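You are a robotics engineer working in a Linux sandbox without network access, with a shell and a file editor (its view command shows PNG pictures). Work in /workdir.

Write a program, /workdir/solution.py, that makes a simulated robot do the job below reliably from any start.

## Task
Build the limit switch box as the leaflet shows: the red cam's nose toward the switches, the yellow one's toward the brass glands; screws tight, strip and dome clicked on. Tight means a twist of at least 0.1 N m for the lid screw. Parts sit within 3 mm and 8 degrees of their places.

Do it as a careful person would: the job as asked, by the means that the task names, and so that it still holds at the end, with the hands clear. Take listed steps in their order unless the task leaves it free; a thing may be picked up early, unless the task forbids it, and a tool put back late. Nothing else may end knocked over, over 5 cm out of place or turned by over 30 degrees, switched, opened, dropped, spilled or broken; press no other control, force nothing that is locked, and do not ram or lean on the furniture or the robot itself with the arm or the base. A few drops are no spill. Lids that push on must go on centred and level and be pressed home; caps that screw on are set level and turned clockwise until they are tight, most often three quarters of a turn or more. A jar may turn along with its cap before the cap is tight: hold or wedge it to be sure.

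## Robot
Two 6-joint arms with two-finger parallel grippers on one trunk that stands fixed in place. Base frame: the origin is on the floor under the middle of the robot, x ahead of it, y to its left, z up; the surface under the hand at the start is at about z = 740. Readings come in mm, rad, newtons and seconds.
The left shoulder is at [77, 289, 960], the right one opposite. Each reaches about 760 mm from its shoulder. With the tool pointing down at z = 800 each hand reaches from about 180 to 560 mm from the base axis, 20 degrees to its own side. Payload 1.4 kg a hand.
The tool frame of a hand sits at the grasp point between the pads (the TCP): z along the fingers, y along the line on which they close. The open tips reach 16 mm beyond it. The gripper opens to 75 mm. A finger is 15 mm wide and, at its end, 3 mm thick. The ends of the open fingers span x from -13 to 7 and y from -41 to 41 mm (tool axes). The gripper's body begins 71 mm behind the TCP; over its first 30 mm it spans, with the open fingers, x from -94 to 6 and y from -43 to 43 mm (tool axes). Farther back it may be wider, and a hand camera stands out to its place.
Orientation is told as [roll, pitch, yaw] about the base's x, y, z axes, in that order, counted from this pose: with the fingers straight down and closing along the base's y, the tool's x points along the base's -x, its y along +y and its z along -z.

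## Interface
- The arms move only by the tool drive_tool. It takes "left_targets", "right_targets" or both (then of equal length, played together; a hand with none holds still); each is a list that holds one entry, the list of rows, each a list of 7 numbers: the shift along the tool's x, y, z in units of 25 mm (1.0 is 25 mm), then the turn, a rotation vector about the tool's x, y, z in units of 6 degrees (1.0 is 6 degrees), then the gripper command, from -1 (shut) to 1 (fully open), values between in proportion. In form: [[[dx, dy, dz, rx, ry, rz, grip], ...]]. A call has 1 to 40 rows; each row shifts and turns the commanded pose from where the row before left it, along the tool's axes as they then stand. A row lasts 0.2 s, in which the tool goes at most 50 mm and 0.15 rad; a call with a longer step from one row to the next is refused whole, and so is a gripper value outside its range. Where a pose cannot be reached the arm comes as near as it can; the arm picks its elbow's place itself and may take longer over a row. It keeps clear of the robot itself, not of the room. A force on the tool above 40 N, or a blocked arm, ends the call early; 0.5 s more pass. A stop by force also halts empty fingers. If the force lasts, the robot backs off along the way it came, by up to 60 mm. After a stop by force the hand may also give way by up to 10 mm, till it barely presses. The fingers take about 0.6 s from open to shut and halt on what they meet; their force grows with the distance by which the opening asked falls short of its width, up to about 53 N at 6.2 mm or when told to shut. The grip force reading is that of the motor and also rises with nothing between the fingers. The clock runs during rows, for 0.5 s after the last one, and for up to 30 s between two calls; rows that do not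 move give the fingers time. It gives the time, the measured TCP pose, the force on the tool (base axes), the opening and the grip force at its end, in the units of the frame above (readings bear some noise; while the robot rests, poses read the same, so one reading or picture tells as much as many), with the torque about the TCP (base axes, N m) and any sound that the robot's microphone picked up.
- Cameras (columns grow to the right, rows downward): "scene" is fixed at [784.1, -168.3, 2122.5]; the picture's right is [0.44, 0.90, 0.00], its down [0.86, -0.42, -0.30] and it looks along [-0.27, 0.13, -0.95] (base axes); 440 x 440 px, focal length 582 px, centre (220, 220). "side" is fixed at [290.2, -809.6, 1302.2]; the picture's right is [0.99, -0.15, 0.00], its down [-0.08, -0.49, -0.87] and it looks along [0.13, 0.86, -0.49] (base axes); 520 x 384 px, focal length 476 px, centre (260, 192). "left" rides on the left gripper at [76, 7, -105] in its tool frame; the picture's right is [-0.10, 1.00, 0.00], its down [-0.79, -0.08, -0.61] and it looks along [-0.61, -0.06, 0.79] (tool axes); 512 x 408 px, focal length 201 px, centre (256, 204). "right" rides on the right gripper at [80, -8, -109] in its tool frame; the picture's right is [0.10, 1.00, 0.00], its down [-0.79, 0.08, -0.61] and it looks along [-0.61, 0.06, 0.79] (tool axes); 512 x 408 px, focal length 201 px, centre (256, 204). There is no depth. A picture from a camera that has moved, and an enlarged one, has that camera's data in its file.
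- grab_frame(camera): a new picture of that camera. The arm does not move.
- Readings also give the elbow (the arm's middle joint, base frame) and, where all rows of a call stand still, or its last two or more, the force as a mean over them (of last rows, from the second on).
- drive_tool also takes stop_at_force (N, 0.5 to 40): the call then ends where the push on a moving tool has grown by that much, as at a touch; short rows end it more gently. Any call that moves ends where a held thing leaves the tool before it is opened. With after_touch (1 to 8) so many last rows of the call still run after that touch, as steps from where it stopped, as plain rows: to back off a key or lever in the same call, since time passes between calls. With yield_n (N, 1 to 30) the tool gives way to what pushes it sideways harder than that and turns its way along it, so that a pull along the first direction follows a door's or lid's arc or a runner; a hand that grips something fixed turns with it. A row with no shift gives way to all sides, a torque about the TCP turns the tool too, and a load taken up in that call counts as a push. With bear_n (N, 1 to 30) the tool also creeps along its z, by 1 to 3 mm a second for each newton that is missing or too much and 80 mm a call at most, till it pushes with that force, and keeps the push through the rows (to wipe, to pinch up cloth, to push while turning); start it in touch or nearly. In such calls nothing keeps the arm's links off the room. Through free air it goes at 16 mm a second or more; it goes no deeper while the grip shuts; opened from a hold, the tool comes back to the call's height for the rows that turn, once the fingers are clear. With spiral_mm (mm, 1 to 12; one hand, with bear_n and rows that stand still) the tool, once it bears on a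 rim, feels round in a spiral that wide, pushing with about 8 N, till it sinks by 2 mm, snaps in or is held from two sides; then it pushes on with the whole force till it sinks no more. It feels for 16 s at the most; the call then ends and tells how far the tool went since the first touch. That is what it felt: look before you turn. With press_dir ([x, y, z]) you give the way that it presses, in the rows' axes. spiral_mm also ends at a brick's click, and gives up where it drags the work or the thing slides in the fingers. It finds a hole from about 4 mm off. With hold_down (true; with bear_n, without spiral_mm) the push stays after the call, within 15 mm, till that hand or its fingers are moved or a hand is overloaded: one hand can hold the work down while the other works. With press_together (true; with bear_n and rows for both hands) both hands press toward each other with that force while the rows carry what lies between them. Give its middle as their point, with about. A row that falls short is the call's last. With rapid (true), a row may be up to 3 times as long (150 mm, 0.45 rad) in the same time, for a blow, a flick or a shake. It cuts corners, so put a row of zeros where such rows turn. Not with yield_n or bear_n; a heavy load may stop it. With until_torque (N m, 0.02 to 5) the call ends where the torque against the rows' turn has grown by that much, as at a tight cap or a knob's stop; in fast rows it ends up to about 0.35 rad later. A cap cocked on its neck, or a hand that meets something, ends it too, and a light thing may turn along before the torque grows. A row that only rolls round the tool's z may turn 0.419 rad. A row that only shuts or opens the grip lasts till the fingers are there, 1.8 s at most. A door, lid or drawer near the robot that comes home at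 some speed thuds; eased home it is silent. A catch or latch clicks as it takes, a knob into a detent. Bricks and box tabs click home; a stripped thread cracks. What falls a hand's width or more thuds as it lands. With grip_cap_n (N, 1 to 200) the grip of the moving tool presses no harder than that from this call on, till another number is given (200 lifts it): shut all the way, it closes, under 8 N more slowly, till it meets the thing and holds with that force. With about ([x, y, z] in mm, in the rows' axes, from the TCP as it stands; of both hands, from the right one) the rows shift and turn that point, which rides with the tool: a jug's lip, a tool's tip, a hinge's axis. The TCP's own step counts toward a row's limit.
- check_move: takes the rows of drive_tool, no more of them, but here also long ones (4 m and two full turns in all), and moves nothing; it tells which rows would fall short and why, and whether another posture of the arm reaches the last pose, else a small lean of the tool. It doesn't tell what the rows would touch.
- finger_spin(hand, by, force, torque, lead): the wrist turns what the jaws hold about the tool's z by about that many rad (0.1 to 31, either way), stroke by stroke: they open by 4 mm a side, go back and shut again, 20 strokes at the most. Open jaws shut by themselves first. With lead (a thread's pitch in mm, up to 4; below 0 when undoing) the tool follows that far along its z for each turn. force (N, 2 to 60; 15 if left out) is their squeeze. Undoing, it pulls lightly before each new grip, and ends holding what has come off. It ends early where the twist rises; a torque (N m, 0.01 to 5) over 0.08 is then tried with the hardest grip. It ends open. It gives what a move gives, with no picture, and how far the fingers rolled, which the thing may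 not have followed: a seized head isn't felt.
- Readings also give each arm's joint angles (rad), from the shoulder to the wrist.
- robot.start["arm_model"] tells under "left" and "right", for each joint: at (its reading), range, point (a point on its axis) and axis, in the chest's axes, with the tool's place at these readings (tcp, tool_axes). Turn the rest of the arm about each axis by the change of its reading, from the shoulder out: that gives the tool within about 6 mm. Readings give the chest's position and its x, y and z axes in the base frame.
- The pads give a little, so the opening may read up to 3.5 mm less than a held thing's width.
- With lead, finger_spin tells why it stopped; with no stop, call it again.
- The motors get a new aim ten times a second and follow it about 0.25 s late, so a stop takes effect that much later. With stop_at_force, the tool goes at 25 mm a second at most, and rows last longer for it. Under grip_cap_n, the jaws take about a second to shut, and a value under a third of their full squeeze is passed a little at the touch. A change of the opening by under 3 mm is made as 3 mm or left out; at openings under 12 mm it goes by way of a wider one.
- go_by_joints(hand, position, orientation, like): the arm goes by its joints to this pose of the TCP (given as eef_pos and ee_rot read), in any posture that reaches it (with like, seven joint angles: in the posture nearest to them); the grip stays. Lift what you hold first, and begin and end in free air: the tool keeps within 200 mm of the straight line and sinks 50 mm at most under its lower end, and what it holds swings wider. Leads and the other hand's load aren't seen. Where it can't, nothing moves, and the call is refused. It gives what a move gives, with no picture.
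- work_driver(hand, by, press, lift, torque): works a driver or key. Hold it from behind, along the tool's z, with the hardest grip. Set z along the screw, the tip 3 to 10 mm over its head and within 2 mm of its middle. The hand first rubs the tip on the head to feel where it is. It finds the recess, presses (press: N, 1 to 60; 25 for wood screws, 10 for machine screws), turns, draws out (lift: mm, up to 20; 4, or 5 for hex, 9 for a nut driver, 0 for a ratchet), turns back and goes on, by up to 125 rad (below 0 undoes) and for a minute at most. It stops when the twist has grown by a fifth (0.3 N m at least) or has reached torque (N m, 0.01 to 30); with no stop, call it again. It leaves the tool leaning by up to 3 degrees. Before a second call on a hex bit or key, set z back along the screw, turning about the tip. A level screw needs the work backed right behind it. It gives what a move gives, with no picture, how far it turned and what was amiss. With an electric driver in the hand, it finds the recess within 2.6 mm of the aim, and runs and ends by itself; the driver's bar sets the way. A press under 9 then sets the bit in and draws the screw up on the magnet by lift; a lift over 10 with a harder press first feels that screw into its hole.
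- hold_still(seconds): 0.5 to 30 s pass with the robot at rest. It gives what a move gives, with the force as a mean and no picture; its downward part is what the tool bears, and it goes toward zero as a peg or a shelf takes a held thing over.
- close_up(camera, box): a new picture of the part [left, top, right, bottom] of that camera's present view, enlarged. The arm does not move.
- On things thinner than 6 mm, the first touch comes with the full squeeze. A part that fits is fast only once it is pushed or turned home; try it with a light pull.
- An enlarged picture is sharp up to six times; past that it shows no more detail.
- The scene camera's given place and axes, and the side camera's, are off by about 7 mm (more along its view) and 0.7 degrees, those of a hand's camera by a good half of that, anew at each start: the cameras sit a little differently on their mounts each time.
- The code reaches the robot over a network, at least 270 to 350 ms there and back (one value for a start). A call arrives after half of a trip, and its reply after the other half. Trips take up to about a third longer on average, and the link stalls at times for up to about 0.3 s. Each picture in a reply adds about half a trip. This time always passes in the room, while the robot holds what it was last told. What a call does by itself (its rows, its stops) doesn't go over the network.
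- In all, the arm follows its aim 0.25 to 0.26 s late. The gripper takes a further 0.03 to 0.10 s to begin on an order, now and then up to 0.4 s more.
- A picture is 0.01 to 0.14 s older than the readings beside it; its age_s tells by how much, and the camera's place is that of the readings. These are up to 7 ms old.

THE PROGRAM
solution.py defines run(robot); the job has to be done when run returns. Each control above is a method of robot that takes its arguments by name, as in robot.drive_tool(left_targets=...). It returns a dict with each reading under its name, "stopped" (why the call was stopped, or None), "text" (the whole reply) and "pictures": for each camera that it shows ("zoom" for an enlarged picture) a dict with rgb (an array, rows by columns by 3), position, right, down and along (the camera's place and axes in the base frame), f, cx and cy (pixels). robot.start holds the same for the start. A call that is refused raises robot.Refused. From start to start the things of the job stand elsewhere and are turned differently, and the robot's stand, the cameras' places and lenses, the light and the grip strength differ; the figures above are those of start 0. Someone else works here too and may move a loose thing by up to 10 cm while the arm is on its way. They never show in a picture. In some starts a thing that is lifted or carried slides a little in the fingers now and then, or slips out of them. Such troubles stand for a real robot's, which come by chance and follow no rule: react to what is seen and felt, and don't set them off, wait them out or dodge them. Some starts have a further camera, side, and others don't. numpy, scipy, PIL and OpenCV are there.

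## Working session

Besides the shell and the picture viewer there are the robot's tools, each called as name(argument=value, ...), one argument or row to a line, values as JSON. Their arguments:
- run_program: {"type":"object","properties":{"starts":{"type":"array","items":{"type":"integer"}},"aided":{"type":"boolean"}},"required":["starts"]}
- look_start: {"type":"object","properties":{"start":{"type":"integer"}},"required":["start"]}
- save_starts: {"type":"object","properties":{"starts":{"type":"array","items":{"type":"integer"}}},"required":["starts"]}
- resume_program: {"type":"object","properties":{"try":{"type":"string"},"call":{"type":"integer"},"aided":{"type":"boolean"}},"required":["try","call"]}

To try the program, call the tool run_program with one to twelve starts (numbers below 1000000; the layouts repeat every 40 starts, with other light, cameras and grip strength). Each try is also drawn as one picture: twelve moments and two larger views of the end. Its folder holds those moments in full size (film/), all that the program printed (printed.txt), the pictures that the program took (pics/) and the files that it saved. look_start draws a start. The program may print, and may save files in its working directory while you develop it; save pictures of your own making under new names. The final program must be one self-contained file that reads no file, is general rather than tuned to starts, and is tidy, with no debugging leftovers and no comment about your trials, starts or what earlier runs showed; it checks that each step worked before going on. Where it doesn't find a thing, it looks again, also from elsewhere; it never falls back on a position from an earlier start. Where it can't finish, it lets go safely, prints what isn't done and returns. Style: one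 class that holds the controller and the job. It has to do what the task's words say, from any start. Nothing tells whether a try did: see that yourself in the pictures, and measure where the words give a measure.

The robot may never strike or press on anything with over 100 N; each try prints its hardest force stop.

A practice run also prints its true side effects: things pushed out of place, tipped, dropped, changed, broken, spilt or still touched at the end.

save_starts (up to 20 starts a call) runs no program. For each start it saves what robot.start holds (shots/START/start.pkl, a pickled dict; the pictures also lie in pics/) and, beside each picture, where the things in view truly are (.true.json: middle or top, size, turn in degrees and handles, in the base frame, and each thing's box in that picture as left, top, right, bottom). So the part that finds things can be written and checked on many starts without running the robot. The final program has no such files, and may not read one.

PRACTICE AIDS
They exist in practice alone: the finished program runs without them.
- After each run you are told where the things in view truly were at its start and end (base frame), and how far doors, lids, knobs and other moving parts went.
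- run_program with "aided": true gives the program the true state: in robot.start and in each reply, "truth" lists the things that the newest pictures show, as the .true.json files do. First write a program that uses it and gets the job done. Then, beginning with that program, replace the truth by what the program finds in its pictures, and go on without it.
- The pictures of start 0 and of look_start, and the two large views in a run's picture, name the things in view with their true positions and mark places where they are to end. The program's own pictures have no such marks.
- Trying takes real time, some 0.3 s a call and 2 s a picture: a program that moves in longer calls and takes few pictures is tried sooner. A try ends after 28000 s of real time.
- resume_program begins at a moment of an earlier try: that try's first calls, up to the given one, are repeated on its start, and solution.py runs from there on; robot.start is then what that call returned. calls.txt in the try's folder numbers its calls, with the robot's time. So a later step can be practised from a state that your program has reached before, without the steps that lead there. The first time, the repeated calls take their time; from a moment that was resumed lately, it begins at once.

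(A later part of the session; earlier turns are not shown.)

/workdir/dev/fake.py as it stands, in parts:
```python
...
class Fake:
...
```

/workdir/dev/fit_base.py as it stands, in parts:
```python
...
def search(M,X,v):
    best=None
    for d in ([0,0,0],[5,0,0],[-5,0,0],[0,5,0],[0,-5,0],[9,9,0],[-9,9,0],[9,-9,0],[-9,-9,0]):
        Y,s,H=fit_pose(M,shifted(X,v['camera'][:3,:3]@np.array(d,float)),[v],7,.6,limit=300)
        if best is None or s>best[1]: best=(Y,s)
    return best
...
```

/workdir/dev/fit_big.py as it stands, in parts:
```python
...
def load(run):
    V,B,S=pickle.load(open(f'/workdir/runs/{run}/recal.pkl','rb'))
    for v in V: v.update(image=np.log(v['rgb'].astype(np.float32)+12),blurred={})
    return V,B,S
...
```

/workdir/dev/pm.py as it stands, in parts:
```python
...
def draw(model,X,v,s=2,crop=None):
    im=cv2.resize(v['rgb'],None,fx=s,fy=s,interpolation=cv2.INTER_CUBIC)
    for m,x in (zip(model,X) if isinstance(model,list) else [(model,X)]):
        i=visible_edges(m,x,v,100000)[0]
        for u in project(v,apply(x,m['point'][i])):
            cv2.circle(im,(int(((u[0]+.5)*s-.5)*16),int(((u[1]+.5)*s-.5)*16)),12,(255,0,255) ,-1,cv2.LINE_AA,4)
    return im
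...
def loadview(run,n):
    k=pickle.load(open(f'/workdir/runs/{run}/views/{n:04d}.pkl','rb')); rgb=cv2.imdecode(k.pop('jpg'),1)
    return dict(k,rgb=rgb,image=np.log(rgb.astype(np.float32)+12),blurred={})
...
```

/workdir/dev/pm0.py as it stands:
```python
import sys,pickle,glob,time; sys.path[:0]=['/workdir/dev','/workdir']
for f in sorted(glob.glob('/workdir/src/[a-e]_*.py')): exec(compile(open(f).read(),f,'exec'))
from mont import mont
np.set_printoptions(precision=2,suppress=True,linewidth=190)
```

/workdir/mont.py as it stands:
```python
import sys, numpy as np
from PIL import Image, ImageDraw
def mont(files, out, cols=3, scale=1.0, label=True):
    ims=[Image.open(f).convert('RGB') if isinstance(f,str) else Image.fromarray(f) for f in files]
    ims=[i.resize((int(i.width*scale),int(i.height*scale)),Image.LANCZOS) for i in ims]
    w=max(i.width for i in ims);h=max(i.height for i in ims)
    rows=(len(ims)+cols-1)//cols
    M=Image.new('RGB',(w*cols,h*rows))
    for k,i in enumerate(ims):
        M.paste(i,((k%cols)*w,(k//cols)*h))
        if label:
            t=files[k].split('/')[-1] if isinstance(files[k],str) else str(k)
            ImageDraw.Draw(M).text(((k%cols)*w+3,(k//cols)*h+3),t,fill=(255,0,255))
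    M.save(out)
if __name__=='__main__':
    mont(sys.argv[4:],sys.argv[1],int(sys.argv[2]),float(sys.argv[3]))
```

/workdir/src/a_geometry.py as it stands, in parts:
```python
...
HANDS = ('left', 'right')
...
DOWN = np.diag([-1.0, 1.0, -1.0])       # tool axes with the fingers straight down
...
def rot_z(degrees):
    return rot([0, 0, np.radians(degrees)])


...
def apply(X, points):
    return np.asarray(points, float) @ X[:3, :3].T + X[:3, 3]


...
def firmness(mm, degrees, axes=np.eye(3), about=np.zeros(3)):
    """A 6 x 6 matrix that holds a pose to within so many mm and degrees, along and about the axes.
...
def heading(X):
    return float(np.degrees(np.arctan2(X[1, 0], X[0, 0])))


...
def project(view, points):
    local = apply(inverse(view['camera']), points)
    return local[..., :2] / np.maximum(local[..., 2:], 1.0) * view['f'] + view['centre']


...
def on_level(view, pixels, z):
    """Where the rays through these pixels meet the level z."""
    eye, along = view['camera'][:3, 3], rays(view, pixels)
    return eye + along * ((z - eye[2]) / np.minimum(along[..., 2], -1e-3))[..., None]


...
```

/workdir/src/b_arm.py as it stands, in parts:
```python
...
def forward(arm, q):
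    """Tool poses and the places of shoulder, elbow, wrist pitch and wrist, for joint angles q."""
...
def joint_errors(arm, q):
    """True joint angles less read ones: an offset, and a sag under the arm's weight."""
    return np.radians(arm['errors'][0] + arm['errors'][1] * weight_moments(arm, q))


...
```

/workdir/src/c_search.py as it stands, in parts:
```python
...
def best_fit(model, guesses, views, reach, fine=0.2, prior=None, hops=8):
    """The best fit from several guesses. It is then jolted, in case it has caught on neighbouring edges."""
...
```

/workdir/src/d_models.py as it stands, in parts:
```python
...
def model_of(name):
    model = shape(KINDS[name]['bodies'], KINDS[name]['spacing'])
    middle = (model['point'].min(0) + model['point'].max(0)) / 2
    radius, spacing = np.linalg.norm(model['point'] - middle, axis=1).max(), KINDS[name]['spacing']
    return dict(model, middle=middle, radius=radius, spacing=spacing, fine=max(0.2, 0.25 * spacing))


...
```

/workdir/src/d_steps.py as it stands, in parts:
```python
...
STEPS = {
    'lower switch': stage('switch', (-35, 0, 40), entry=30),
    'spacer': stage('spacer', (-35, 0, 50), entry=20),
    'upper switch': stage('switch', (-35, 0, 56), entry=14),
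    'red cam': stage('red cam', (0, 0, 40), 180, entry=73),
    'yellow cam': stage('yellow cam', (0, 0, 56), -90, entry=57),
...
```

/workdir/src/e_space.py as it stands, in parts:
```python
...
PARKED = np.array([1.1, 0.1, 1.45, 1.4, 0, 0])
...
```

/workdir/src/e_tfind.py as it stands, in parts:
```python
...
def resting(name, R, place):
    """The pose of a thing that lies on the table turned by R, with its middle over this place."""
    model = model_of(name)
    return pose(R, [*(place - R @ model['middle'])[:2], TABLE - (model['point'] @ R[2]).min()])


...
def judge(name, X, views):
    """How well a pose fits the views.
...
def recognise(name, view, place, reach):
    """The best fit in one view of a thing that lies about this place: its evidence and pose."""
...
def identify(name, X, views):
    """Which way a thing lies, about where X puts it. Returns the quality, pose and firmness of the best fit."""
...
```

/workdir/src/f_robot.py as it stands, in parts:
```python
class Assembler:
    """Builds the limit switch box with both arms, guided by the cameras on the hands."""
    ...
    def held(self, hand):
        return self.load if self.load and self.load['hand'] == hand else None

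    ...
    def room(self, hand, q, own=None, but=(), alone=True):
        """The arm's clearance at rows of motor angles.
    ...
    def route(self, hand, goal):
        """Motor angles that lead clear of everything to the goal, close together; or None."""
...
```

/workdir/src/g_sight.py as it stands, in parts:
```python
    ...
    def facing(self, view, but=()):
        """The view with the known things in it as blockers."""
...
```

```bash
cd /workdir; cat src/c_search.py; cat dev/t_v.py
```

```text
# ---------------------------------------------------------------- searching a picture for a shape
# A colour is a range each of log(red / green), log(blue / green), and log brightness over the picture's median.

COLOURS = dict(table=((-0.07, 0.01), (-0.21, -0.11), (-0.7, 0.4)), plate=((-0.3, -0.14), (0.12, 0.33), (-1, 1)),
               blue=((-0.6, -0.15), (0.38, 1), (-2, 2)), red=((0.5, 3), (-0.3, 0.3), (-3, 3)),
               yellow=((-0.02, 0.35), (-3, -0.7), (-1, 2)), brass=((0.06, 0.3), (-0.8, -0.33), (-1, 1)),
               green=((-2, -0.35), (-0.9, -0.1), (-2, 2)), orange=((0.4, 1.2), (-2, -0.4), (-1, 1)),
               white=((-0.06, 0.06), (-0.07, 0.06), (0.2, 3)), grey=((-0.06, 0.04), (-0.06, 0.07), (-1, 1)),
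               black=((-0.08, 0.06), (-0.05, 0.13), (-3, -0.35)), glass=((-0.14, -0.08), (-0.05, 0.05), (-0.3, 0.5)))


def looking_at(view, point, radius, scale):
    """The view as a camera aimed at the point would give it, with scale pixels to the mm there."""
    eye, axes = view['camera'][:3, 3], view['camera'][:3, :3]
    R = swing(axes[:, 2], point - eye) @ axes
    f, half = scale * np.linalg.norm(point - eye), int(radius * scale)
    lens = lambda focal, c: np.array([[focal, 0, c[0]], [0, focal, c[1]], [0, 0, 1]])
    warp = lens(view['f'], view['centre']) @ axes.T @ R @ np.linalg.inv(lens(f, (half, half)))
    frame, flags = (2 * half + 1,) * 2, cv2.INTER_LINEAR | cv2.WARP_INVERSE_MAP
    rgb = cv2.GaussianBlur(view['rgb'], (0, 0), max(0.35 * view['f'] / f, 0.3))
    rgb = cv2.warpPerspective(rgb, warp, frame, flags=flags, borderMode=cv2.BORDER_REPLICATE)
    aimed = make_view(dict(rgb=rgb, f=f, cx=half + 0.5, cy=half + 0.5), pose(R, eye))
    shown = cv2.warpPerspective(np.ones(view['rgb'].shape[:2], np.float32), warp, frame, flags=flags)
    return dict(aimed, blockers=view['blockers'], tint=view['tint'], shown=shown)


def edge_maps(view):
    """For eight directions, how clearly an edge with that normal runs near each pixel."""
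    grey = view['image'].mean(2, keepdims=True)
    layers = np.dstack([grey, 1.2 * (view['image'] - grey)])
    gx, gy = (cv2.Sobel(layers, cv2.CV_32F, *order) / 4 for order in ((1, 0), (0, 1)))
    xx, xy, yy = (gx * gx).sum(2), (gx * gy).sum(2), (gy * gy).sum(2)
    maps = []
    for a in np.arange(8) * np.pi / 8:
        across = float(np.cos(a) ** 2) * xx + float(np.sin(2 * a)) * xy + float(np.sin(a) ** 2) * yy
        clear = np.maximum(across - 6 * (xx + yy - across), 0)
        near = cv2.blur(cv2.dilate(clear / (clear + 0.12 ** 2), np.ones((3, 3))), (3, 3)) * view['shown']
        maps.append(near - 0.6 * cv2.blur(near, (17, 17)))
    return maps


def likeness(view, colour):
    """How well each pixel has this colour, from 0 to 1."""
    if 'hues' not in view:
        red, green, blue = cv2.split(cv2.GaussianBlur(view['image'], (0, 0), 0.8))
        view['hues'] = red - green - view['tint'][0], blue - green - view['tint'][1], green - view['tint'][2]
    off = 0
    for hue, (low, high), soft in zip(view['hues'], COLOURS[colour], (0.03, 0.03, 0.08)):
        off = off + (np.maximum(np.maximum(low - hue, hue - high), 0) / (soft + 0.15 * min(abs(low), abs(high)))) ** 2
    return np.exp(-0.5 * off)


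def search(model, guesses, view, reach, keep=5):
    """Slides the model at each guessed pose over the picture, up to reach mm; gives the best poses."""
    middle = model['point'].mean(0)
    radius = np.linalg.norm(model['point'] - middle, axis=1).max()
    scale = 34 / radius
    centre = np.mean([apply(X, middle) for X in guesses], 0)
    aimed = looking_at(view, centre, reach + 1.7 * radius, scale)
    span, eye = int(reach * scale), view['camera'][:3, 3]
    colours, paint = np.unique(model['colour'], return_inverse=True)
    maps = np.array(edge_maps(aimed) + [likeness(aimed, colour) * aimed['shown'] for colour in colours], np.float32)
    windows = np.lib.stride_tricks.sliding_window_view(maps, (2 * span + 1,) * 2, (1, 2))
    found = []
    for X in guesses:
        index = visible_edges(model, X, aimed, 110)[0]
        if len(index) < 10:
            continue
        points = apply(X, model['point'][index])
        pixels = project(aimed, points)
        along = project(aimed, points + 0.1 * model['tangent'][index] @ X[:3, :3].T) - pixels
        layer = np.round(np.arctan2(along[:, 0], -along[:, 1]) * 8 / np.pi).astype(int) % 8
        spots = visible_spots(model, X, aimed, 40)
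        pixels = np.vstack([pixels, project(aimed, apply(X, model['spot'][spots]))])
        u, v = np.clip(np.round(pixels).astype(int) - span, 0, windows.shape[1] - 1).T
        weight = np.r_[model['weight'][index] / model['weight'][index].sum(), np.full(len(spots), 0.4) / max(len(spots), 1)]
        score = np.tensordot(weight.astype(np.float32), windows[np.r_[layer, 8 + paint[spots]], v, u], 1)
        shift = np.array(np.unravel_index(score.argmax(), score.shape))[::-1] - span
        here = apply(X, middle)
        there = eye + unit(rays(aimed, project(aimed, here) + shift)) * np.linalg.norm(here - eye)
        found.append((score.max(), pose(at=eye) @ pose(swing(here - eye, there - eye)) @ pose(at=-eye) @ X))
    best = []
    for _, X in sorted(found, key=lambda pair: -pair[0]):
        if all(np.abs(gap(X, Y) / ([0.15 * radius] * 3 + [0.25] * 3)).max() > 1 for Y in best):
            best.append(X)
            if len(best) == keep:
                break
    return best


def best_fit(model, guesses, views, reach, fine=0.2, prior=None, hops=8):
    """The best fit from several guesses. It is then jolted, in case it has caught on neighbouring edges."""
    def rough(X, far):
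        X, score, H = fit_pose(model, X, views, far, 2.5 * fine, prior, 200)
        strain = gap(X, prior[0]) @ prior[1] @ gap(X, prior[0]) if prior else 0
        return X, score - 0.004 * strain, H

    X, score, H = max((rough(X, reach) for X in guesses), key=lambda fit: fit[1])
    dice = np.random.default_rng(0)
    levers = np.r_[1, 1, 1, np.full(3, np.sqrt(np.var(model['point'], 0).sum()))]
    for hop in range(hops if score > 0 else 0):
        firm, ways = np.linalg.eigh(H / np.outer(levers, levers))
        jolt = ways @ (dice.normal(size=6) / np.sqrt(firm / firm[-1] + 0.04)) / levers * reach / 5
        X, score, H = max((X, score, H), rough(nudged(X, jolt), reach * 0.6), key=lambda fit: fit[1])
    return fit_pose(model, X, views, 5 * fine, fine, prior)


def visible_spots(model, X, view, limit=200):
    """Indices of the model's coloured spots that the view shows."""
    eye = apply(inverse(X), view['camera'][:3, 3])
    index = np.flatnonzero((unit(eye - model['spot']) * model['facing']).sum(1) > 0.2)
    index = index[in_frame(view, project(view, apply(X, model['spot'][index])))]
    index = index[::len(index) // (2 * limit) + 1]
    faces = np.vstack([model['faces'], apply(inverse(X), view['blockers'])])
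    return index[~hidden(model['spot'][index], faces, eye)]


def colour_match(model, X, view):
    """The share of the model's visible spots that have their colour in the view."""
    index = visible_spots(model, X, view)
    u, v = np.round(project(view, apply(X, model['spot'][index]))).astype(int).T
    colours = model['colour'][index]
    return sum(likeness(view, colour)[v, u][colours == colour].sum() for colour in set(colours)) / max(len(index), 1)
from pm import *
import sys
run=sys.argv[1]; ims=[]
for n in sys.argv[2:]:
    v=loadview(run,abs(int(n))); s=1.0 if len(sys.argv)>6 else 1.25
    if int(n)>0:
        names=[k for k,t in v['things'].items() if np.linalg.norm(t['X'][:3,3]-v['point'])<v['radius']+30 and 'plate' not in k and not ('seat' in v['things'].get('lid',{}) and k in list(STEPS)[:6])]
        ims.append(draw([model_of(v['things'][k]['kind']) for k in names],[v['things'][k]['X'] for k in names],v,s))
    else: ims.append(cv2.resize(v['rgb'],None,fx=s,fy=s,interpolation=cv2.INTER_CUBIC))
mont(ims,'/tmp/v.png',3 if len(ims)>4 else 2,1)
```

```bash
cd /workdir/dev; export OMP_NUM_THREADS=1 OPENBLAS_NUM_THREADS=1; cat > t_v.py <<'E'
from pm import *
import sys
ims=[]; args=sys.argv[1:]; count=sum('start' not in a for a in args); s=float(os.environ.get('S',0.9 if count>4 else 1.1))
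for n in args:
    if 'start' in n: run=n; continue
    v=loadview(run,abs(int(n)))
    if int(n)>0:
        names=[k for k,t in v['things'].items() if np.linalg.norm(t['X'][:3,3]-v['point'])<v['radius']+30 and 'plate' not in k and not ('seat' in v['things'].get('lid',{}) and k in list(STEPS)[:6])]
        ims.append(draw([model_of(v['things'][k]['kind']) for k in names],[v['things'][k]['X'] for k in names],v,s))
    else: ims.append(cv2.resize(v['rgb'],None,fx=s,fy=s,interpolation=cv2.INTER_CUBIC))
mont(ims,'/tmp/v.png',3 if len(ims)>4 or len(ims)==3 else 2,1)
E
sed -i '1a import os' t_v.py; ls ../runs/035_start41/views | tail -12 | tr '\n' ' '; python3 t_v.py 035_start41 171 181 182 035_start42 156 -158 171
```

```text
0169.pkl 0171.pkl 0181.pkl 0182.pkl 0184.pkl 0185.pkl 0187.pkl 0188.pkl 0190.pkl 0191.pkl 0193.pkl 0194.pkl 
```

View /tmp/v.png

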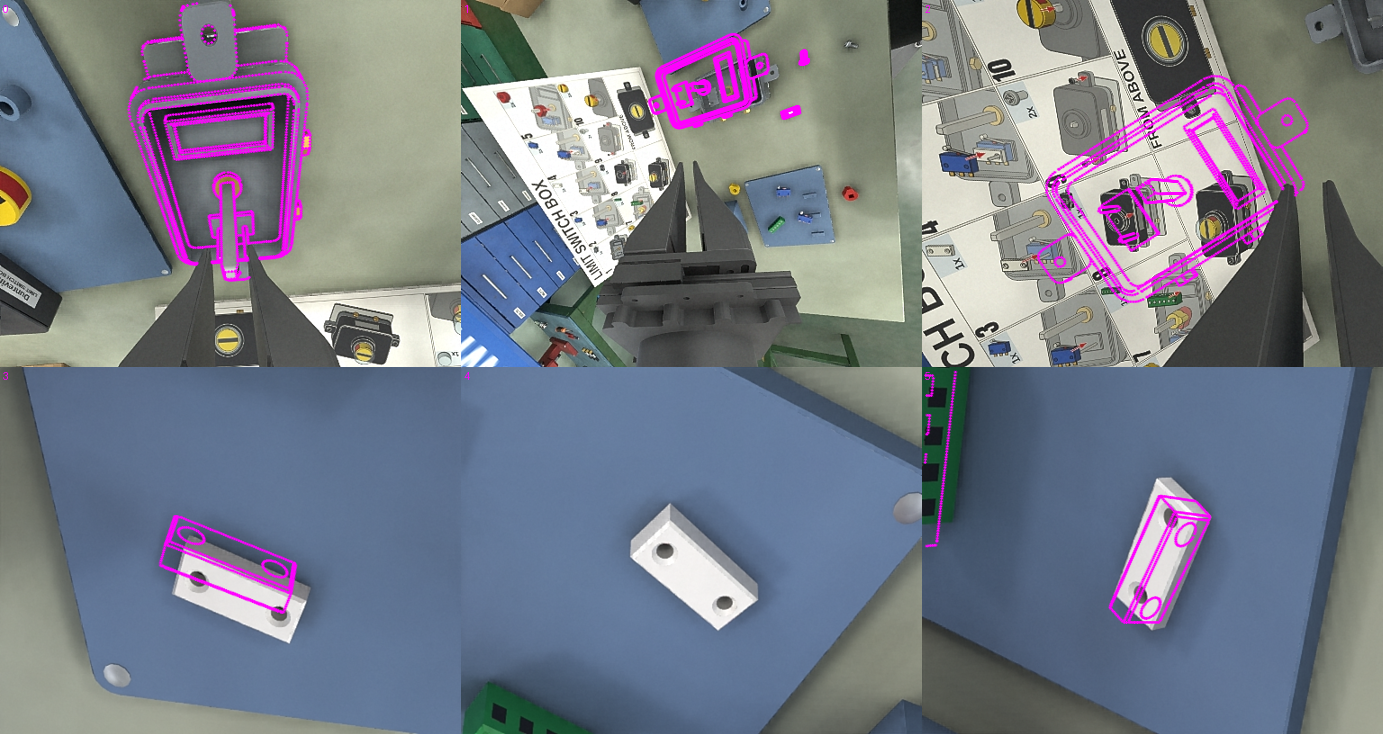

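```bash
cd /workdir; sed -n 140,384p src/a_geometry.py
```

```text
def loft(*levels, colour=None, at=None, weight=1.0):
    """A body through (outline, height) levels.

    It has four-cornered faces, and edges: rows of the two ends and the normals of the two faces.
    """
    V = np.array([np.c_[outline, np.full(len(outline), z)] for outline, z in levels])
    top = np.tile(UP, (1, V.shape[1], 1))
    W = np.roll(V, -1, 1)
    N = unit(cross(W[1:] - V[:-1], V[1:] - W[:-1]))
    faces = [np.stack([V[:-1], W[:-1], W[1:], V[1:]], 2).reshape(-1, 4, 3), fan(V[0, ::-1]), fan(V[-1])]
    around = np.stack([V, W, np.vstack([-top, N]), np.vstack([N, top])], 2).reshape(-1, 4, 3)
    upward = np.stack([V[:-1], V[1:], np.roll(N, 1, 1), N], 2).reshape(-1, 4, 3)
    return placed(dict(faces=np.vstack(faces), edges=np.vstack([around, upward]), colour=colour, weight=weight), at)


def fan(outline):
    if len(outline) == 4:
        return outline[None]
    middle = np.broadcast_to(outline.mean(0), outline.shape)
    return np.stack([middle, outline, np.roll(outline, -1, 0), np.roll(outline, -2, 0)], 1)[::2]


def prism(outline, low, high, **options):
    return loft((outline, low), (outline, high), **options)


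def turned(*profile, x=0.0, y=0.0, n=32, **options):
    """A body of revolution through (radius, height) pairs."""
    return loft(*[(ring(radius, x, y, n), z) for radius, z in profile], **options)


def mark(outline, z, colour=None, at=None, weight=1.0):
    """A patch on a face that looks along z: a hole's mouth, a stripe, a label."""
    V = np.c_[outline, np.full(len(outline), z + 0.14 * bool(colour))]
    normal = np.broadcast_to(UP, V.shape)
    edges = np.stack([V, np.roll(V, -1, 0), normal, 0 * normal], 1)
    faces = fan(V) if colour else np.zeros((0, 4, 3))
    return placed(dict(faces=faces, edges=edges, colour=colour, weight=weight), at)


def placed(body, at):
    if at is None:
        return body
    edges = body['edges'] @ at[:3, :3].T
    edges[:, :2] += at[:3, 3]
    return dict(body, faces=apply(at, body['faces']), edges=edges)


def block(half_x, half_y, low, high, x=0.0, y=0.0, corner=0.0):
    """An upright box with round corners, to keep clear of."""
    return [x, y, (low + high) / 2, half_x - corner, half_y - corner, (high - low) / 2, corner]


def post(radius, low, high, x=0.0, y=0.0):
    return block(radius, radius, low, high, x, y, radius)


def face_normals(faces):
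    """Normals as long as twice the faces' areas."""
    return cross(faces[:, 2] - faces[:, 0], faces[:, 3] - faces[:, 1])


def spread(sizes, count):
    """Spreads count samples evenly over pieces of these sizes: each one's piece and place in it."""
    ends = np.cumsum(sizes)
    along = (np.arange(count) + 0.5) * ends[-1] / count
    index = np.searchsorted(ends, along)
    return index, np.clip(1 - (ends[index] - along) / sizes[index], 0.02, 0.98)[:, None]


def shape(bodies, spacing, layout=None):
    """Joins bodies and spreads points along their edges and over their coloured faces."""
    faces = np.vstack([body['faces'][:0 if body.get('clear') else None] for body in bodies])
    edges = np.vstack([body['edges'] for body in bodies])
    weights = np.concatenate([np.full(len(body['edges']), body['weight']) for body in bodies])
    length = np.linalg.norm(edges[:, 1] - edges[:, 0], axis=1) * (weights > 0)
    index, t = layout = layout or spread(length, int(length.sum() / spacing))
    a, b, n1, n2 = edges[index].transpose(1, 0, 2)
    spots, facing, colours = np.zeros((0, 3)), np.zeros((0, 3)), []
    for body in (body for body in bodies if body['colour']):
        normals = face_normals(body['faces'])
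        area = np.linalg.norm(normals, axis=1) / 2
        face, u = spread(area, int(1.5 * np.sqrt(area.sum()) / spacing) + 1)
        u, v = 0.1 + 0.8 * u, 0.1 + 0.8 * (np.arange(len(u))[:, None] * 0.618 % 1)
        p, q, r, s = body['faces'][face].transpose(1, 0, 2)
        spots = np.vstack([spots, (1 - v) * ((1 - u) * p + u * q) + v * ((1 - u) * s + u * r)])
        facing, colours = np.vstack([facing, unit(normals[face])]), colours + [body['colour']] * len(face)
    return dict(faces=faces, point=a + t * (b - a), tangent=unit(b - a), n1=n1, n2=n2, layout=layout,
                sharp=(n1 * n2).sum(1) < 0.8, weight=weights[index],
                spot=spots, facing=facing, colour=np.array(colours))


# ---------------------------------------------------------------- pictures

def camera_pose(picture):
    u, _, v = np.linalg.svd(np.array([picture['right'], picture['down'], picture['along']], float).T)
    return pose(u @ v, picture['position'])


def make_view(picture, camera):
    """A picture with its camera's pose; blockers are faces known to stand in the way."""
    image = np.log(picture['rgb'].astype(np.float32) + 12)
    return dict(rgb=picture['rgb'], image=image, blurred={}, camera=camera, f=picture['f'],
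                centre=np.array([picture['cx'], picture['cy']]) - 0.5, blockers=np.zeros((0, 4, 3)),
                tint=np.array([0, 0, np.median(image[::4, ::4, 1])], np.float32))


def moved_view(view, X):
    """The view in another frame; X takes points from the old frame to the new one."""
    return dict(view, camera=X @ view['camera'], blockers=apply(X, view['blockers']))


def project(view, points):
    local = apply(inverse(view['camera']), points)
    return local[..., :2] / np.maximum(local[..., 2:], 1.0) * view['f'] + view['centre']


def rays(view, pixels):
    flat = (np.asarray(pixels, float) - view['centre']) / view['f']
    return np.concatenate([flat, np.ones_like(flat[..., :1])], -1) @ view['camera'][:3, :3].T


def on_level(view, pixels, z):
    """Where the rays through these pixels meet the level z."""
    eye, along = view['camera'][:3, 3], rays(view, pixels)
    return eye + along * ((z - eye[2]) / np.minimum(along[..., 2], -1e-3))[..., None]


def in_frame(view, pixels, margin=0):
    height, width = view['rgb'].shape[:2]
    return ((pixels >= margin) & (pixels <= [width - 1 - margin, height - 1 - margin])).all(-1)


def hidden(points, faces, eye):
    """Which points have one of the faces between them and the eye."""
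    F = faces - eye
    normal = unit(face_normals(F))
    offset = (normal * F[:, 0]).sum(1)
    front = offset < -1e-6
    F, normal, offset = F[front], normal[front], offset[front]
    P = (points - eye).astype(np.float32)
    inside = P @ normal.T.astype(np.float32) < (offset - 0.12).astype(np.float32)
    for k in range(4):
        inside &= P @ cross(F[:, k], F[:, (k + 1) % 4]).T.astype(np.float32) <= 0
    return inside.any(1)


def in_sight(view, points):
    return in_frame(view, project(view, points)) & ~hidden(points, view['blockers'], view['camera'][:3, 3])


def visible_edges(model, X, view, limit=700):
    """Indices of the model's edge points that the view shows with the model at X, and how far they are thinned."""
    eye = apply(inverse(X), view['camera'][:3, 3])
    toward = unit(eye - model['point'])
    one, two = (toward * model['n1']).sum(1), (toward * model['n2']).sum(1)
    outline = (one > 0) != (two > 0)
    index = np.flatnonzero((outline | model['sharp']) & (np.maximum(one, two) > np.where(model['sharp'], 0.08, 0)))
    index = index[in_frame(view, project(view, apply(X, model['point'][index])), 3)]
    stride = len(index) // (2 * limit) + 1
    index = index[::stride]
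    faces = np.vstack([model['faces'], apply(inverse(X), view['blockers'])])
    return index[~hidden(model['point'][index], faces, eye)], stride


def find_steps(view, pixels, normals, reach, keep=4):
    """The strongest steps in colour across each pixel, within reach: their offsets and strengths."""
    pitch = max(1, int(round(reach / 9)))
    if pitch not in view['blurred']:
        view['blurred'][pitch] = cv2.GaussianBlur(view['image'], (0, 0), 0.55 * pitch)
    count = int(np.ceil(reach / pitch)) + 2
    line = pixels[:, None] + np.arange(-count, count + 1)[:, None] * pitch * normals[:, None]
    side = normals[:, None, ::-1] * [-1.5, 1.5] * pitch
    profile = sum(cv2.remap(view['blurred'][pitch], (line + k * side).astype(np.float32), None,
                            cv2.INTER_LINEAR, borderMode=cv2.BORDER_REPLICATE) for k in (-1, 0, 1)) / 3
    change = profile[:, 2:] - profile[:, :-2]
    grey = change.mean(2, keepdims=True)
    slope = np.sqrt(grey[..., 0] ** 2 + 1.5 * ((change - grey) ** 2).sum(2))
    before, here, after = slope[:, :-2], slope[:, 1:-1], slope[:, 2:]
    peak = np.where((here > before) & (here >= after), here, 0)
    where = np.arange(2 - count, count - 1) + 0.5 * (before - after) / np.minimum(before - 2 * here + after, -1e-6)
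    best = np.argsort(-peak, 1)[:, :keep]
    peak, where = np.take_along_axis(peak, best, 1), np.take_along_axis(where, best, 1)
    return np.where(peak > 0, where, 0) * pitch, peak ** 2 / (peak ** 2 + 0.07 ** 2)


def match_edges(model, X, view, reach, limit=700):
    """Pairs the model's visible edge points with steps in the picture up to reach mm away."""
    index, stride = visible_edges(model, X, view, limit)
    if len(index) < 4:
        return None
    points = apply(X, model['point'][index])
    pixels = project(view, points)
    along = project(view, points + model['tangent'][index] @ X[:3, :3].T * 0.1) - pixels
    normals = unit(along)[:, ::-1] * [-1, 1]
    scale = view['f'] / np.median(apply(inverse(view['camera']), points)[:, 2])
    offsets, strength = find_steps(view, pixels, normals, max(reach * scale, 3))
    return dict(view=view, index=index, stride=stride, normals=normals, scale=scale, strength=strength,
                weight=model['weight'][index], steps=(pixels * normals).sum(1)[:, None] + offsets)


def edge_errors(match, points, width):
    """Per edge point: its error in mm, how far to trust it, and the error's slope along a shift."""
    view, normals = match['view'], match['normals']
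    local = apply(inverse(view['camera']), points)
    flat = local[:, :2] / local[:, 2:]
    errors = (match['steps'] - ((flat * view['f'] + view['centre']) * normals).sum(1)[:, None]) / match['scale']
    width = max(width, 0.7 / match['scale'])
    likely = match['strength'] * np.exp(-0.5 * (errors / width) ** 2)
    total = likely.sum(1) + 1e-9
    slope = np.c_[normals, -(normals * flat).sum(1)] * (view['f'] / match['scale'] / local[:, 2:])
    return ((likely * errors).sum(1) / total, total / (total + 0.15) * match['weight'] / width ** 2,
            slope @ view['camera'][:3, :3].T, likely.max(1))


def fit_pose(model, X, views, reach, fine=0.2, prior=None, limit=700):
    """Moves the model from X till its edges lie on those in the views.

    prior is a pose and a 6 x 6 firmness that holds the fit near it. Returns the pose, the share
    of the edges that found a match, and the firmness of the result.
    """
    width, score, H = reach / 2, 0.0, np.zeros((6, 6))
    damping = np.diag([1, 1, 1] + 3 * [np.var(model['point'], 0).sum()])
    while True:
        matches = [m for m in (match_edges(model, X, v, 2.5 * width, limit) for v in views) if m]
        if not matches:
            return X, 0.0, np.zeros((6, 6))
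        for shrink in (1.0, 0.85, 0.7, 0.6) if width > fine else (1.0,) * 4:
            H, g, found, count = np.zeros((6, 6)), np.zeros(6), 0.0, 0.0
            for match in matches:
                points = apply(X, model['point'][match['index']])
                error, trust, slope, quality = edge_errors(match, points, max(width * shrink, fine))
                J = np.c_[slope, cross(points - X[:3, 3], slope)]
                trust = trust * min(1.0, 60 / len(trust))
                H += (J.T * trust) @ J
                g += (J.T * trust) @ error
                found += quality @ match['weight']
                count += match['weight'].sum()
            firm = H + damping * 0.02 / width ** 2
            if prior is not None:
                firm, g = firm + prior[1], g + prior[1] @ gap(X, prior[0])
            X, score = nudged(X, np.linalg.solve(firm, g)), found / count
        if width <= fine:
            return X, score, H
        width = max(width * 0.5, fine)
```

```bash
cd /workdir/dev; export OMP_NUM_THREADS=1 OPENBLAS_NUM_THREADS=1; sed -n 72,80p pm.py; cat > t_sp.py <<'E'
from pm import *
run='035_start42'
ims=[]
for ns in ((156,158),(169,171)):
    vs=[loadview(run,n) for n in ns]; X0=vs[0]['things']['spacer']['X']; m=model_of('spacer')
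    for v in vs:
        place=apply(X0,m['middle'])
        e,X=recognise('spacer',v,place,16); print('recog',round(e,2),X[2,2].round(2),judge('spacer',X,[v]))
        g=search(m,[resting('spacer',rot_z(t),place) for t in range(0,180,15)],v,16,3)
        for Y in g:
            Y=resting('spacer',rot_z(heading(Y)),on_level(v,project(v,apply(Y,m['middle'])),751)); Y[2,3]+=8
            Y,s,_=best_fit(m,[Y],[v],3,0.2,(Y,firmness(6,5)))
            print('   flat',heading(Y),s,judge('spacer',Y,[v]),Y[:3,3].round(1))
            if len(ims)<vs.index(v)+1+2*(ns[0]>160) if False else False: pass
        Y=g[0];Y=resting('spacer',rot_z(heading(Y)),on_level(v,project(v,apply(Y,m['middle'])),751)); Y[2,3]+=8; Y=best_fit(m,[Y],[v],3,0.2,(Y,firmness(6,5)))[0]
        ims.append(draw(m,Y,v,1))
mont(ims,'/tmp/v.png',2,1)
E
sed -i '/vs.index/d' t_sp.py; python3 t_sp.py
```

```text
def loadview(run,n):
    k=pickle.load(open(f'/workdir/runs/{run}/views/{n:04d}.pkl','rb')); rgb=cv2.imdecode(k.pop('jpg'),1)
    return dict(k,rgb=rgb,image=np.log(rgb.astype(np.float32)+12),blurred={})
def allviews(run,tag=None):
    out=[]
    for f in sorted(glob.glob(f'/workdir/runs/{run}/views/*.pkl')):
        if tag is None or pickle.load(open(f,'rb'))['tag']==tag: out.append(loadview(run,int(f[-8:-4])))
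    return out
def state(run,label): return pickle.load(open(f'/workdir/runs/{run}/state_{label}.pkl','rb'))[0]
recog 0.84 1.0 (np.float64(1.007705418905356), np.float64(0.8378106283967262))
   flat 77.75990344671825 0.7456431923342557 (np.float64(1.0126909444326477), np.float64(0.8463958094435884)) [365.6 424.8 748. ]
   flat 78.56100226361764 0.7436216096726544 (np.float64(1.013313575728307), np.float64(0.8458611047971427)) [365.5 424.8 748. ]
   flat 76.92109043080956 0.7369685273447303 (np.float64(1.006555353051364), np.float64(0.8370531280529274)) [365.7 424.8 747.9]
recog 0.81 1.0 (np.float64(1.0022556583037627), np.float64(0.8069376743169862))
   flat 77.0860225131124 0.7090259389887349 (np.float64(0.9984524123402666), np.float64(0.8040874437161515)) [367.6 424.7 749.9]
   flat 77.19686597146566 0.7081266580037648 (np.float64(0.9978457900767929), np.float64(0.8035617306197889)) [367.7 424.6 749.8]
   flat 76.97818804529226 0.7089255393025056 (np.float64(0.9985997555273158), np.float64(0.8038726105067943)) [367.5 424.8 750.1]
recog 0.76 1.0 (np.float64(1.0078615453470174), np.float64(0.7615754489714978))
   flat 77.00343127983332 0.7289389575119412 (np.float64(1.0123896126097285), np.float64(0.7901199969765772)) [366.4 424.9 748.8]
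   flat 78.33846125189127 0.7541916236918269 (np.float64(1.0296345645599059), np.float64(0.867573333203148)) [366.3 425.2 748.5]
   flat 76.29276840221154 0.7248397257660619 (np.float64(1.0065301623236431), np.float64(0.7601717984485221)) [366.4 424.6 749.1]
recog 0.84 1.0 (np.float64(1.0181379164172308), np.float64(0.8356815669984357))
   flat 77.24273494842188 0.716656744016715 (np.float64(1.0169481064948926), np.float64(0.8366163998727197)) [365.4 425.4 749.9]
   flat 77.36032058373262 0.7167076416719733 (np.float64(1.0167107536736497), np.float64(0.8367561108095165)) [365.5 425.3 749.7]
   flat 76.75650868480884 0.6731111739979535 (np.float64(1.0115145496733409), np.float64(0.8259524587956298)) [365.1 426.  750.8]
```

```bash
cd /workdir/dev; export OMP_NUM_THREADS=1 OPENBLAS_NUM_THREADS=1; cat >> pm.py <<'E'
def at_view(run,n):
    """An Assembler in the state in which it took view n."""
    from fake import Assembler, Fake, Rot
    v=loadview(run,n); f=Fake(int(run.split('start')[1])%40); a=Assembler(f); a.__dict__.update(v['state'])
    for h in HANDS:
        X=v['read'] if h==v['hand'] else forward(a.arms[h],a.aim[h])[0]
        f.now[h+'_eef_pos']=X[:3,3]; f.now[h+'_ee_rot']=Rot.from_matrix(X[:3,:3]@DOWN).as_euler('xyz'); f.now[h+'_grip_width']=a.load['width'] if a.held(h) else a.opening[h]
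    f.now.update(text='',stopped=None); a.now=f.now
    return a,v
E
cat > t_sp.py <<'E'
from pm import *
run='035_start42'
a,v=at_view(run,156); vs=[a.facing(loadview(run,n),['spacer']) for n in (156,158)]
X0=a.things['spacer']['X']; m=model_of('spacer'); place=apply(X0,m['middle'])
for v in vs:
    e,X=recognise('spacer',v,place,16); print('recog',round(e,2),X[2,2].round(2),judge('spacer',X,[v]))
print(identify('spacer',X0,vs)[0])
for n,t in a.things.items(): print(n,t['X'][:3,3].round(),end='; ')
E
python3 t_sp.py
```

```text
recog 0.21 0.07 (np.float64(0.7287700760924481), np.float64(0.25150843472107315))
recog 0.19 -0.02 (np.float64(0.679899552668942), np.float64(0.23056188910778547))
0.550504133567923
base [440.  79. 740.]; leaflet [610. 111. 738.]; stand [488. 367. 740.]; driver [488. 367. 746.]; rib plate [336. 351. 739.]; tube plate [ 454. -149.  737.]; lid [ 453. -308.  741.]; dome [311.  45. 741.]; strip [369. 356. 750.]; drum [ 607. -185.  740.]; lower switch [286. 424. 760.]; upper switch [295. 313. 754.]; red cam [239. 201. 741.]; yellow cam [412. 201. 739.]; spacer [369. 419. 747.]; 
```

```bash
cd /workdir/dev; export OMP_NUM_THREADS=1 OPENBLAS_NUM_THREADS=1; cat > t_a.py <<'E'
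from pm import *
np.set_printoptions(precision=2,suppress=True,linewidth=180)
a,v=at_view('035_start47',31)
h='right'; q=a.aim[h]; print(q,a.aim['left'],a.parked,forward(a.arms[h],q)[0][:3,3],a.room(h,q[None]),a.room(h,q[None],alone=False), a.arms[h]['limits'].T)
goal=PARKED*[-1,1,1,1,1,1]
for i in range(3): print(a.route(h,goal) is not None)
L=np.linspace(q,goal,20); print(a.room(h,L,alone=False))
a,v=at_view('035_start47',36);print(a.aim, a.things['base']['X'][:3,3]); print(a.room(h,q[None]),a.room(h,L,alone=False), joint_errors(a.arms[h],q))
E
python3 t_a.py; sed -n 1,143p ../src/b_arm.py
```

```text
[ 1.19  0.81  0.8   1.47 -0.56  0.94] [1.1  0.1  1.45 1.4  0.   0.  ] {'left'} [333.81  71.12 996.26] [20.] [20.] [[-2.58 -1.54  0.03 -1.54 -1.54 -2.06]
 [ 3.02  2.06  3.05  1.54  1.54  2.06]]
True
True
True
[ 20.    19.43 -10.42 -15.4  -12.28  -9.4  -10.46 -12.76 -11.05  -7.59  -2.11   3.88  16.11  30.06  32.29  33.3   34.31  35.24  35.98  36.54]
{'left': array([ 0.5 ,  0.15,  1.45,  1.45,  0.  , -0.5 ]), 'right': array([-1.1 ,  0.1 ,  1.45,  1.4 ,  0.  ,  0.  ])} [474.23  48.95 739.91]
[20.05] [ 20.05  18.9  -10.93 -15.92 -12.8   -9.93 -11.14 -13.22 -11.67  -8.    -2.72   3.14  15.33  29.32  32.16  33.16  34.16  35.11  35.88  36.46] [-0.    0.    0.    0.01 -0.01 -0.01]


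# ---------------------------------------------------------------- the arm
# Joints are counted alike for both arms: swing, shoulder, elbow, wrist pitch, wrist lean, roll.

USUAL_SAG = np.array([0, 0.05, 0.1, 0.3, 0.2, 0.3])     # degrees per unit of weight moment
STIFFNESS = np.array([78, 78, 80, 13, 9.5, 9]) * 1e3    # N mm per rad by which a joint is off its aim


def arm_geometry(model, chest):
    """Link lengths and joint limits out of the robot's arm model."""
    real = [0, 1, 3, 4, 5, 6]
    at, limits, point, axis = (np.array(model[key], float)[real] for key in ('at', 'range', 'point', 'axis'))
    outward = cross(axis[1], UP)
    wrist = point[4] + axis[4] * ((point[5] - point[4]) @ axis[4])
    forearm = point[3] - point[2]
    side = -np.sign(axis[0, 2])
    sign, zero = np.array([-side, 1, 1, 1, side, side]), np.array([0, 0, 0, 0, np.pi / 2, 0])
    return dict(errors=np.array([np.zeros(6), USUAL_SAG]), sign=sign, zero=zero,
                limits=np.sort((limits - zero[:, None]) * sign[:, None], 1),
                root=np.r_[point[0, :2], point[1, 2]] + chest, offset=(point[1] - point[0]) @ outward,
                upper=np.linalg.norm(point[2] - point[1]), fore=np.linalg.norm(forearm),
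                bend=at[1] + at[2] - np.arctan2(forearm @ outward, forearm[2]),
                drop=np.linalg.norm(wrist - point[3]), wrist=np.array(model['tool_axes']) @ (wrist - model['tcp']))


def axis_turns(axis, angles):
    """Rotations about one coordinate axis, for an array of angles."""
    R = np.zeros(np.shape(angles) + (3, 3))
    i, j = (axis + 1) % 3, (axis + 2) % 3
    R[..., axis, axis] = 1
    R[..., i, i] = R[..., j, j] = np.cos(angles)
    R[..., j, i] = np.sin(angles)
    R[..., i, j] = -R[..., j, i]
    return R


def forward(arm, q):
    """Tool poses and the places of shoulder, elbow, wrist pitch and wrist, for joint angles q."""
    q = np.asarray(q, float)
    pitch = q[..., 1] + q[..., 2] + q[..., 3]
    slant = np.stack([0 * pitch + np.pi / 2, q[..., 1], q[..., 1] + q[..., 2] - arm['bend'], pitch], -1)
    length = np.array([arm['offset'], arm['upper'], arm['fore'], arm['drop']])
    out, up = np.cumsum(length * np.sin(slant), -1), np.cumsum(length * np.cos(slant), -1)
    chain = arm['root'] + np.stack([out * np.cos(q[..., :1]), out * np.sin(q[..., :1]), up], -1)
    R = (axis_turns(2, q[..., 0]) @ axis_turns(1, pitch - np.pi) @ axis_turns(0, q[..., 4])
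         @ axis_turns(2, q[..., 5]) @ DOWN)
    return pose(R, chain[..., 3, :] - R @ arm['wrist']), chain


def joint_room(arm, q):
    return np.minimum(q - arm['limits'][:, 0], arm['limits'][:, 1] - q).min(-1)


def backward(arm, X, limited=True):
    """Joint angles for tool poses X, and the room (rad) left to the nearest limit: below 0 out of reach."""
    wrist = X[..., :3, 3] + X[..., :3, :3] @ arm['wrist'] - arm['root']
    turn = np.arctan2(wrist[..., 1], wrist[..., 0])
    M = axis_turns(2, -turn) @ X[..., :3, :3] @ DOWN
    lean, roll = -np.arcsin(np.clip(M[..., 1, 2], -1, 1)), np.arctan2(M[..., 1, 0], M[..., 1, 1])
    pitch = np.arctan2(M[..., 0, 2], M[..., 2, 2]) + np.pi
    out = np.hypot(wrist[..., 0], wrist[..., 1]) - arm['offset'] - arm['drop'] * np.sin(pitch)
    up = wrist[..., 2] - arm['drop'] * np.cos(pitch)
    a, b = arm['upper'], arm['fore']
    cosine = (out ** 2 + up ** 2 - a ** 2 - b ** 2) / (2 * a * b)
    fold = np.arccos(np.clip(cosine, -1, 1))
    shoulder = np.arctan2(out, up) - np.arctan2(b * np.sin(fold), a + b * np.cos(fold))
    elbow = fold + arm['bend']
    q = np.stack([turn, shoulder, elbow, pitch - shoulder - elbow, lean, roll], -1)
    room = np.where(cosine < 1, 0.5 * (fold - 0.3), 0.85 - cosine)
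    return q, np.minimum(room, joint_room(arm, q)) if limited else room


def weight_moments(arm, q):
    """How hard the arm's own weight turns each joint, in rough units."""
    X, chain = forward(arm, q)
    hand = X[..., :3, 3] + X[..., :3, :3] @ [-35.0, 0, -110]
    side = axis_turns(2, q[..., 0])[..., :, 1]
    lean = (axis_turns(2, q[..., 0]) @ axis_turns(1, q[..., 1:4].sum(-1) - np.pi))[..., :, 0]

    def moment(axis, joint, *masses):
        return sum(m * (axis * cross(p - chain[..., joint, :], -UP)).sum(-1) for m, p in masses) / 100

    elbow, wrist = chain[..., 1, :], chain[..., 2, :]
    return np.stack([0 * q[..., 0], moment(side, 0, (1, hand), (0.6, wrist), (0.9, elbow)),
                     moment(side, 1, (1, hand), (0.6, wrist)), moment(side, 2, (1, hand)),
                     moment(lean, 3, (1, hand)), moment(-X[..., :3, 2], 3, (1, hand))], -1)


def joint_errors(arm, q):
    """True joint angles less read ones: an offset, and a sag under the arm's weight."""
    return np.radians(arm['errors'][0] + arm['errors'][1] * weight_moments(arm, q))


def true_pose(arm, read):
    q = backward(arm, read)[0]
    return forward(arm, q + joint_errors(arm, q))[0]


def motor_joints(arm, X):
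    """The angles that the motors read when the tool truly is at X, and the room left to their limits."""
    true, room = backward(arm, X, limited=False)
    q = true - joint_errors(arm, true - joint_errors(arm, true))
    return q, np.minimum(np.minimum(room, joint_room(arm, q)), 0.5 * (q[..., 2] - arm['bend'] - 0.3))


def wind_up(arm, q):
    """How far beyond q the motors must aim for each newton with which the fingertips are to pull straight up."""
    heights = forward(arm, q[..., None, :] + 1e-5 * np.eye(7, 6))[0][..., 2, :] @ [0, 0, 10, 1]
    return (heights[..., :6] - heights[..., 6:]) / 1e-5 / STIFFNESS


def circling(radii):
    """Level offsets that go round once in four rows. They keep the joints from sticking."""
    turn = np.arange(len(radii)) * np.pi / 2
    return np.c_[np.cos(turn), np.sin(turn), 0 * turn] * np.array(radii)[:, None]


def calibrate(arms, sightings, base):
    """Finds each arm's joint errors, and the base's pose, from sightings of the standing base.

    A sighting is a hand, its read pose, and the base's pose in the frame of its fingers.
    """
    hands, middle = list(arms), pose(at=50 * UP)
    base = pose(rot_z(heading(base)), [*base[:2, 3], TABLE])

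    def misses(values):
        for k, hand in enumerate(hands):
            arms[hand]['errors'] = values[12 * k:12 * k + 12].reshape(2, 6)
        B = nudged(base, np.r_[values[-4:-1], 0, 0, np.radians(values[-1])])
        rows = []
        for hand in hands:
            own = [sighting[1:] for sighting in sightings if sighting[0] == hand]
            if own:
                read, seen = np.array(own).transpose(1, 0, 2, 3)
                rows += [gap(B @ middle, X) * [1, 1, 1, 230, 230, 230] for X in true_pose(arms[hand], read) @ seen @ middle]
        return B, np.array(rows)

    usual = np.r_[np.tile(np.r_[np.zeros(6), USUAL_SAG], len(hands)), np.zeros(4)]
    spread_ = np.r_[np.tile([1.5, 2, 2, 3, 3, 3, 1, .06, .1, .3, .3, .4], len(hands)), 50, 50, 0.5, 10]
    fit = least_squares(lambda values: np.r_[misses(values)[1].ravel(), 0.8 * (values - usual) / spread_],
                        usual, loss='soft_l1', f_scale=1.2)
    return misses(fit.x)
```

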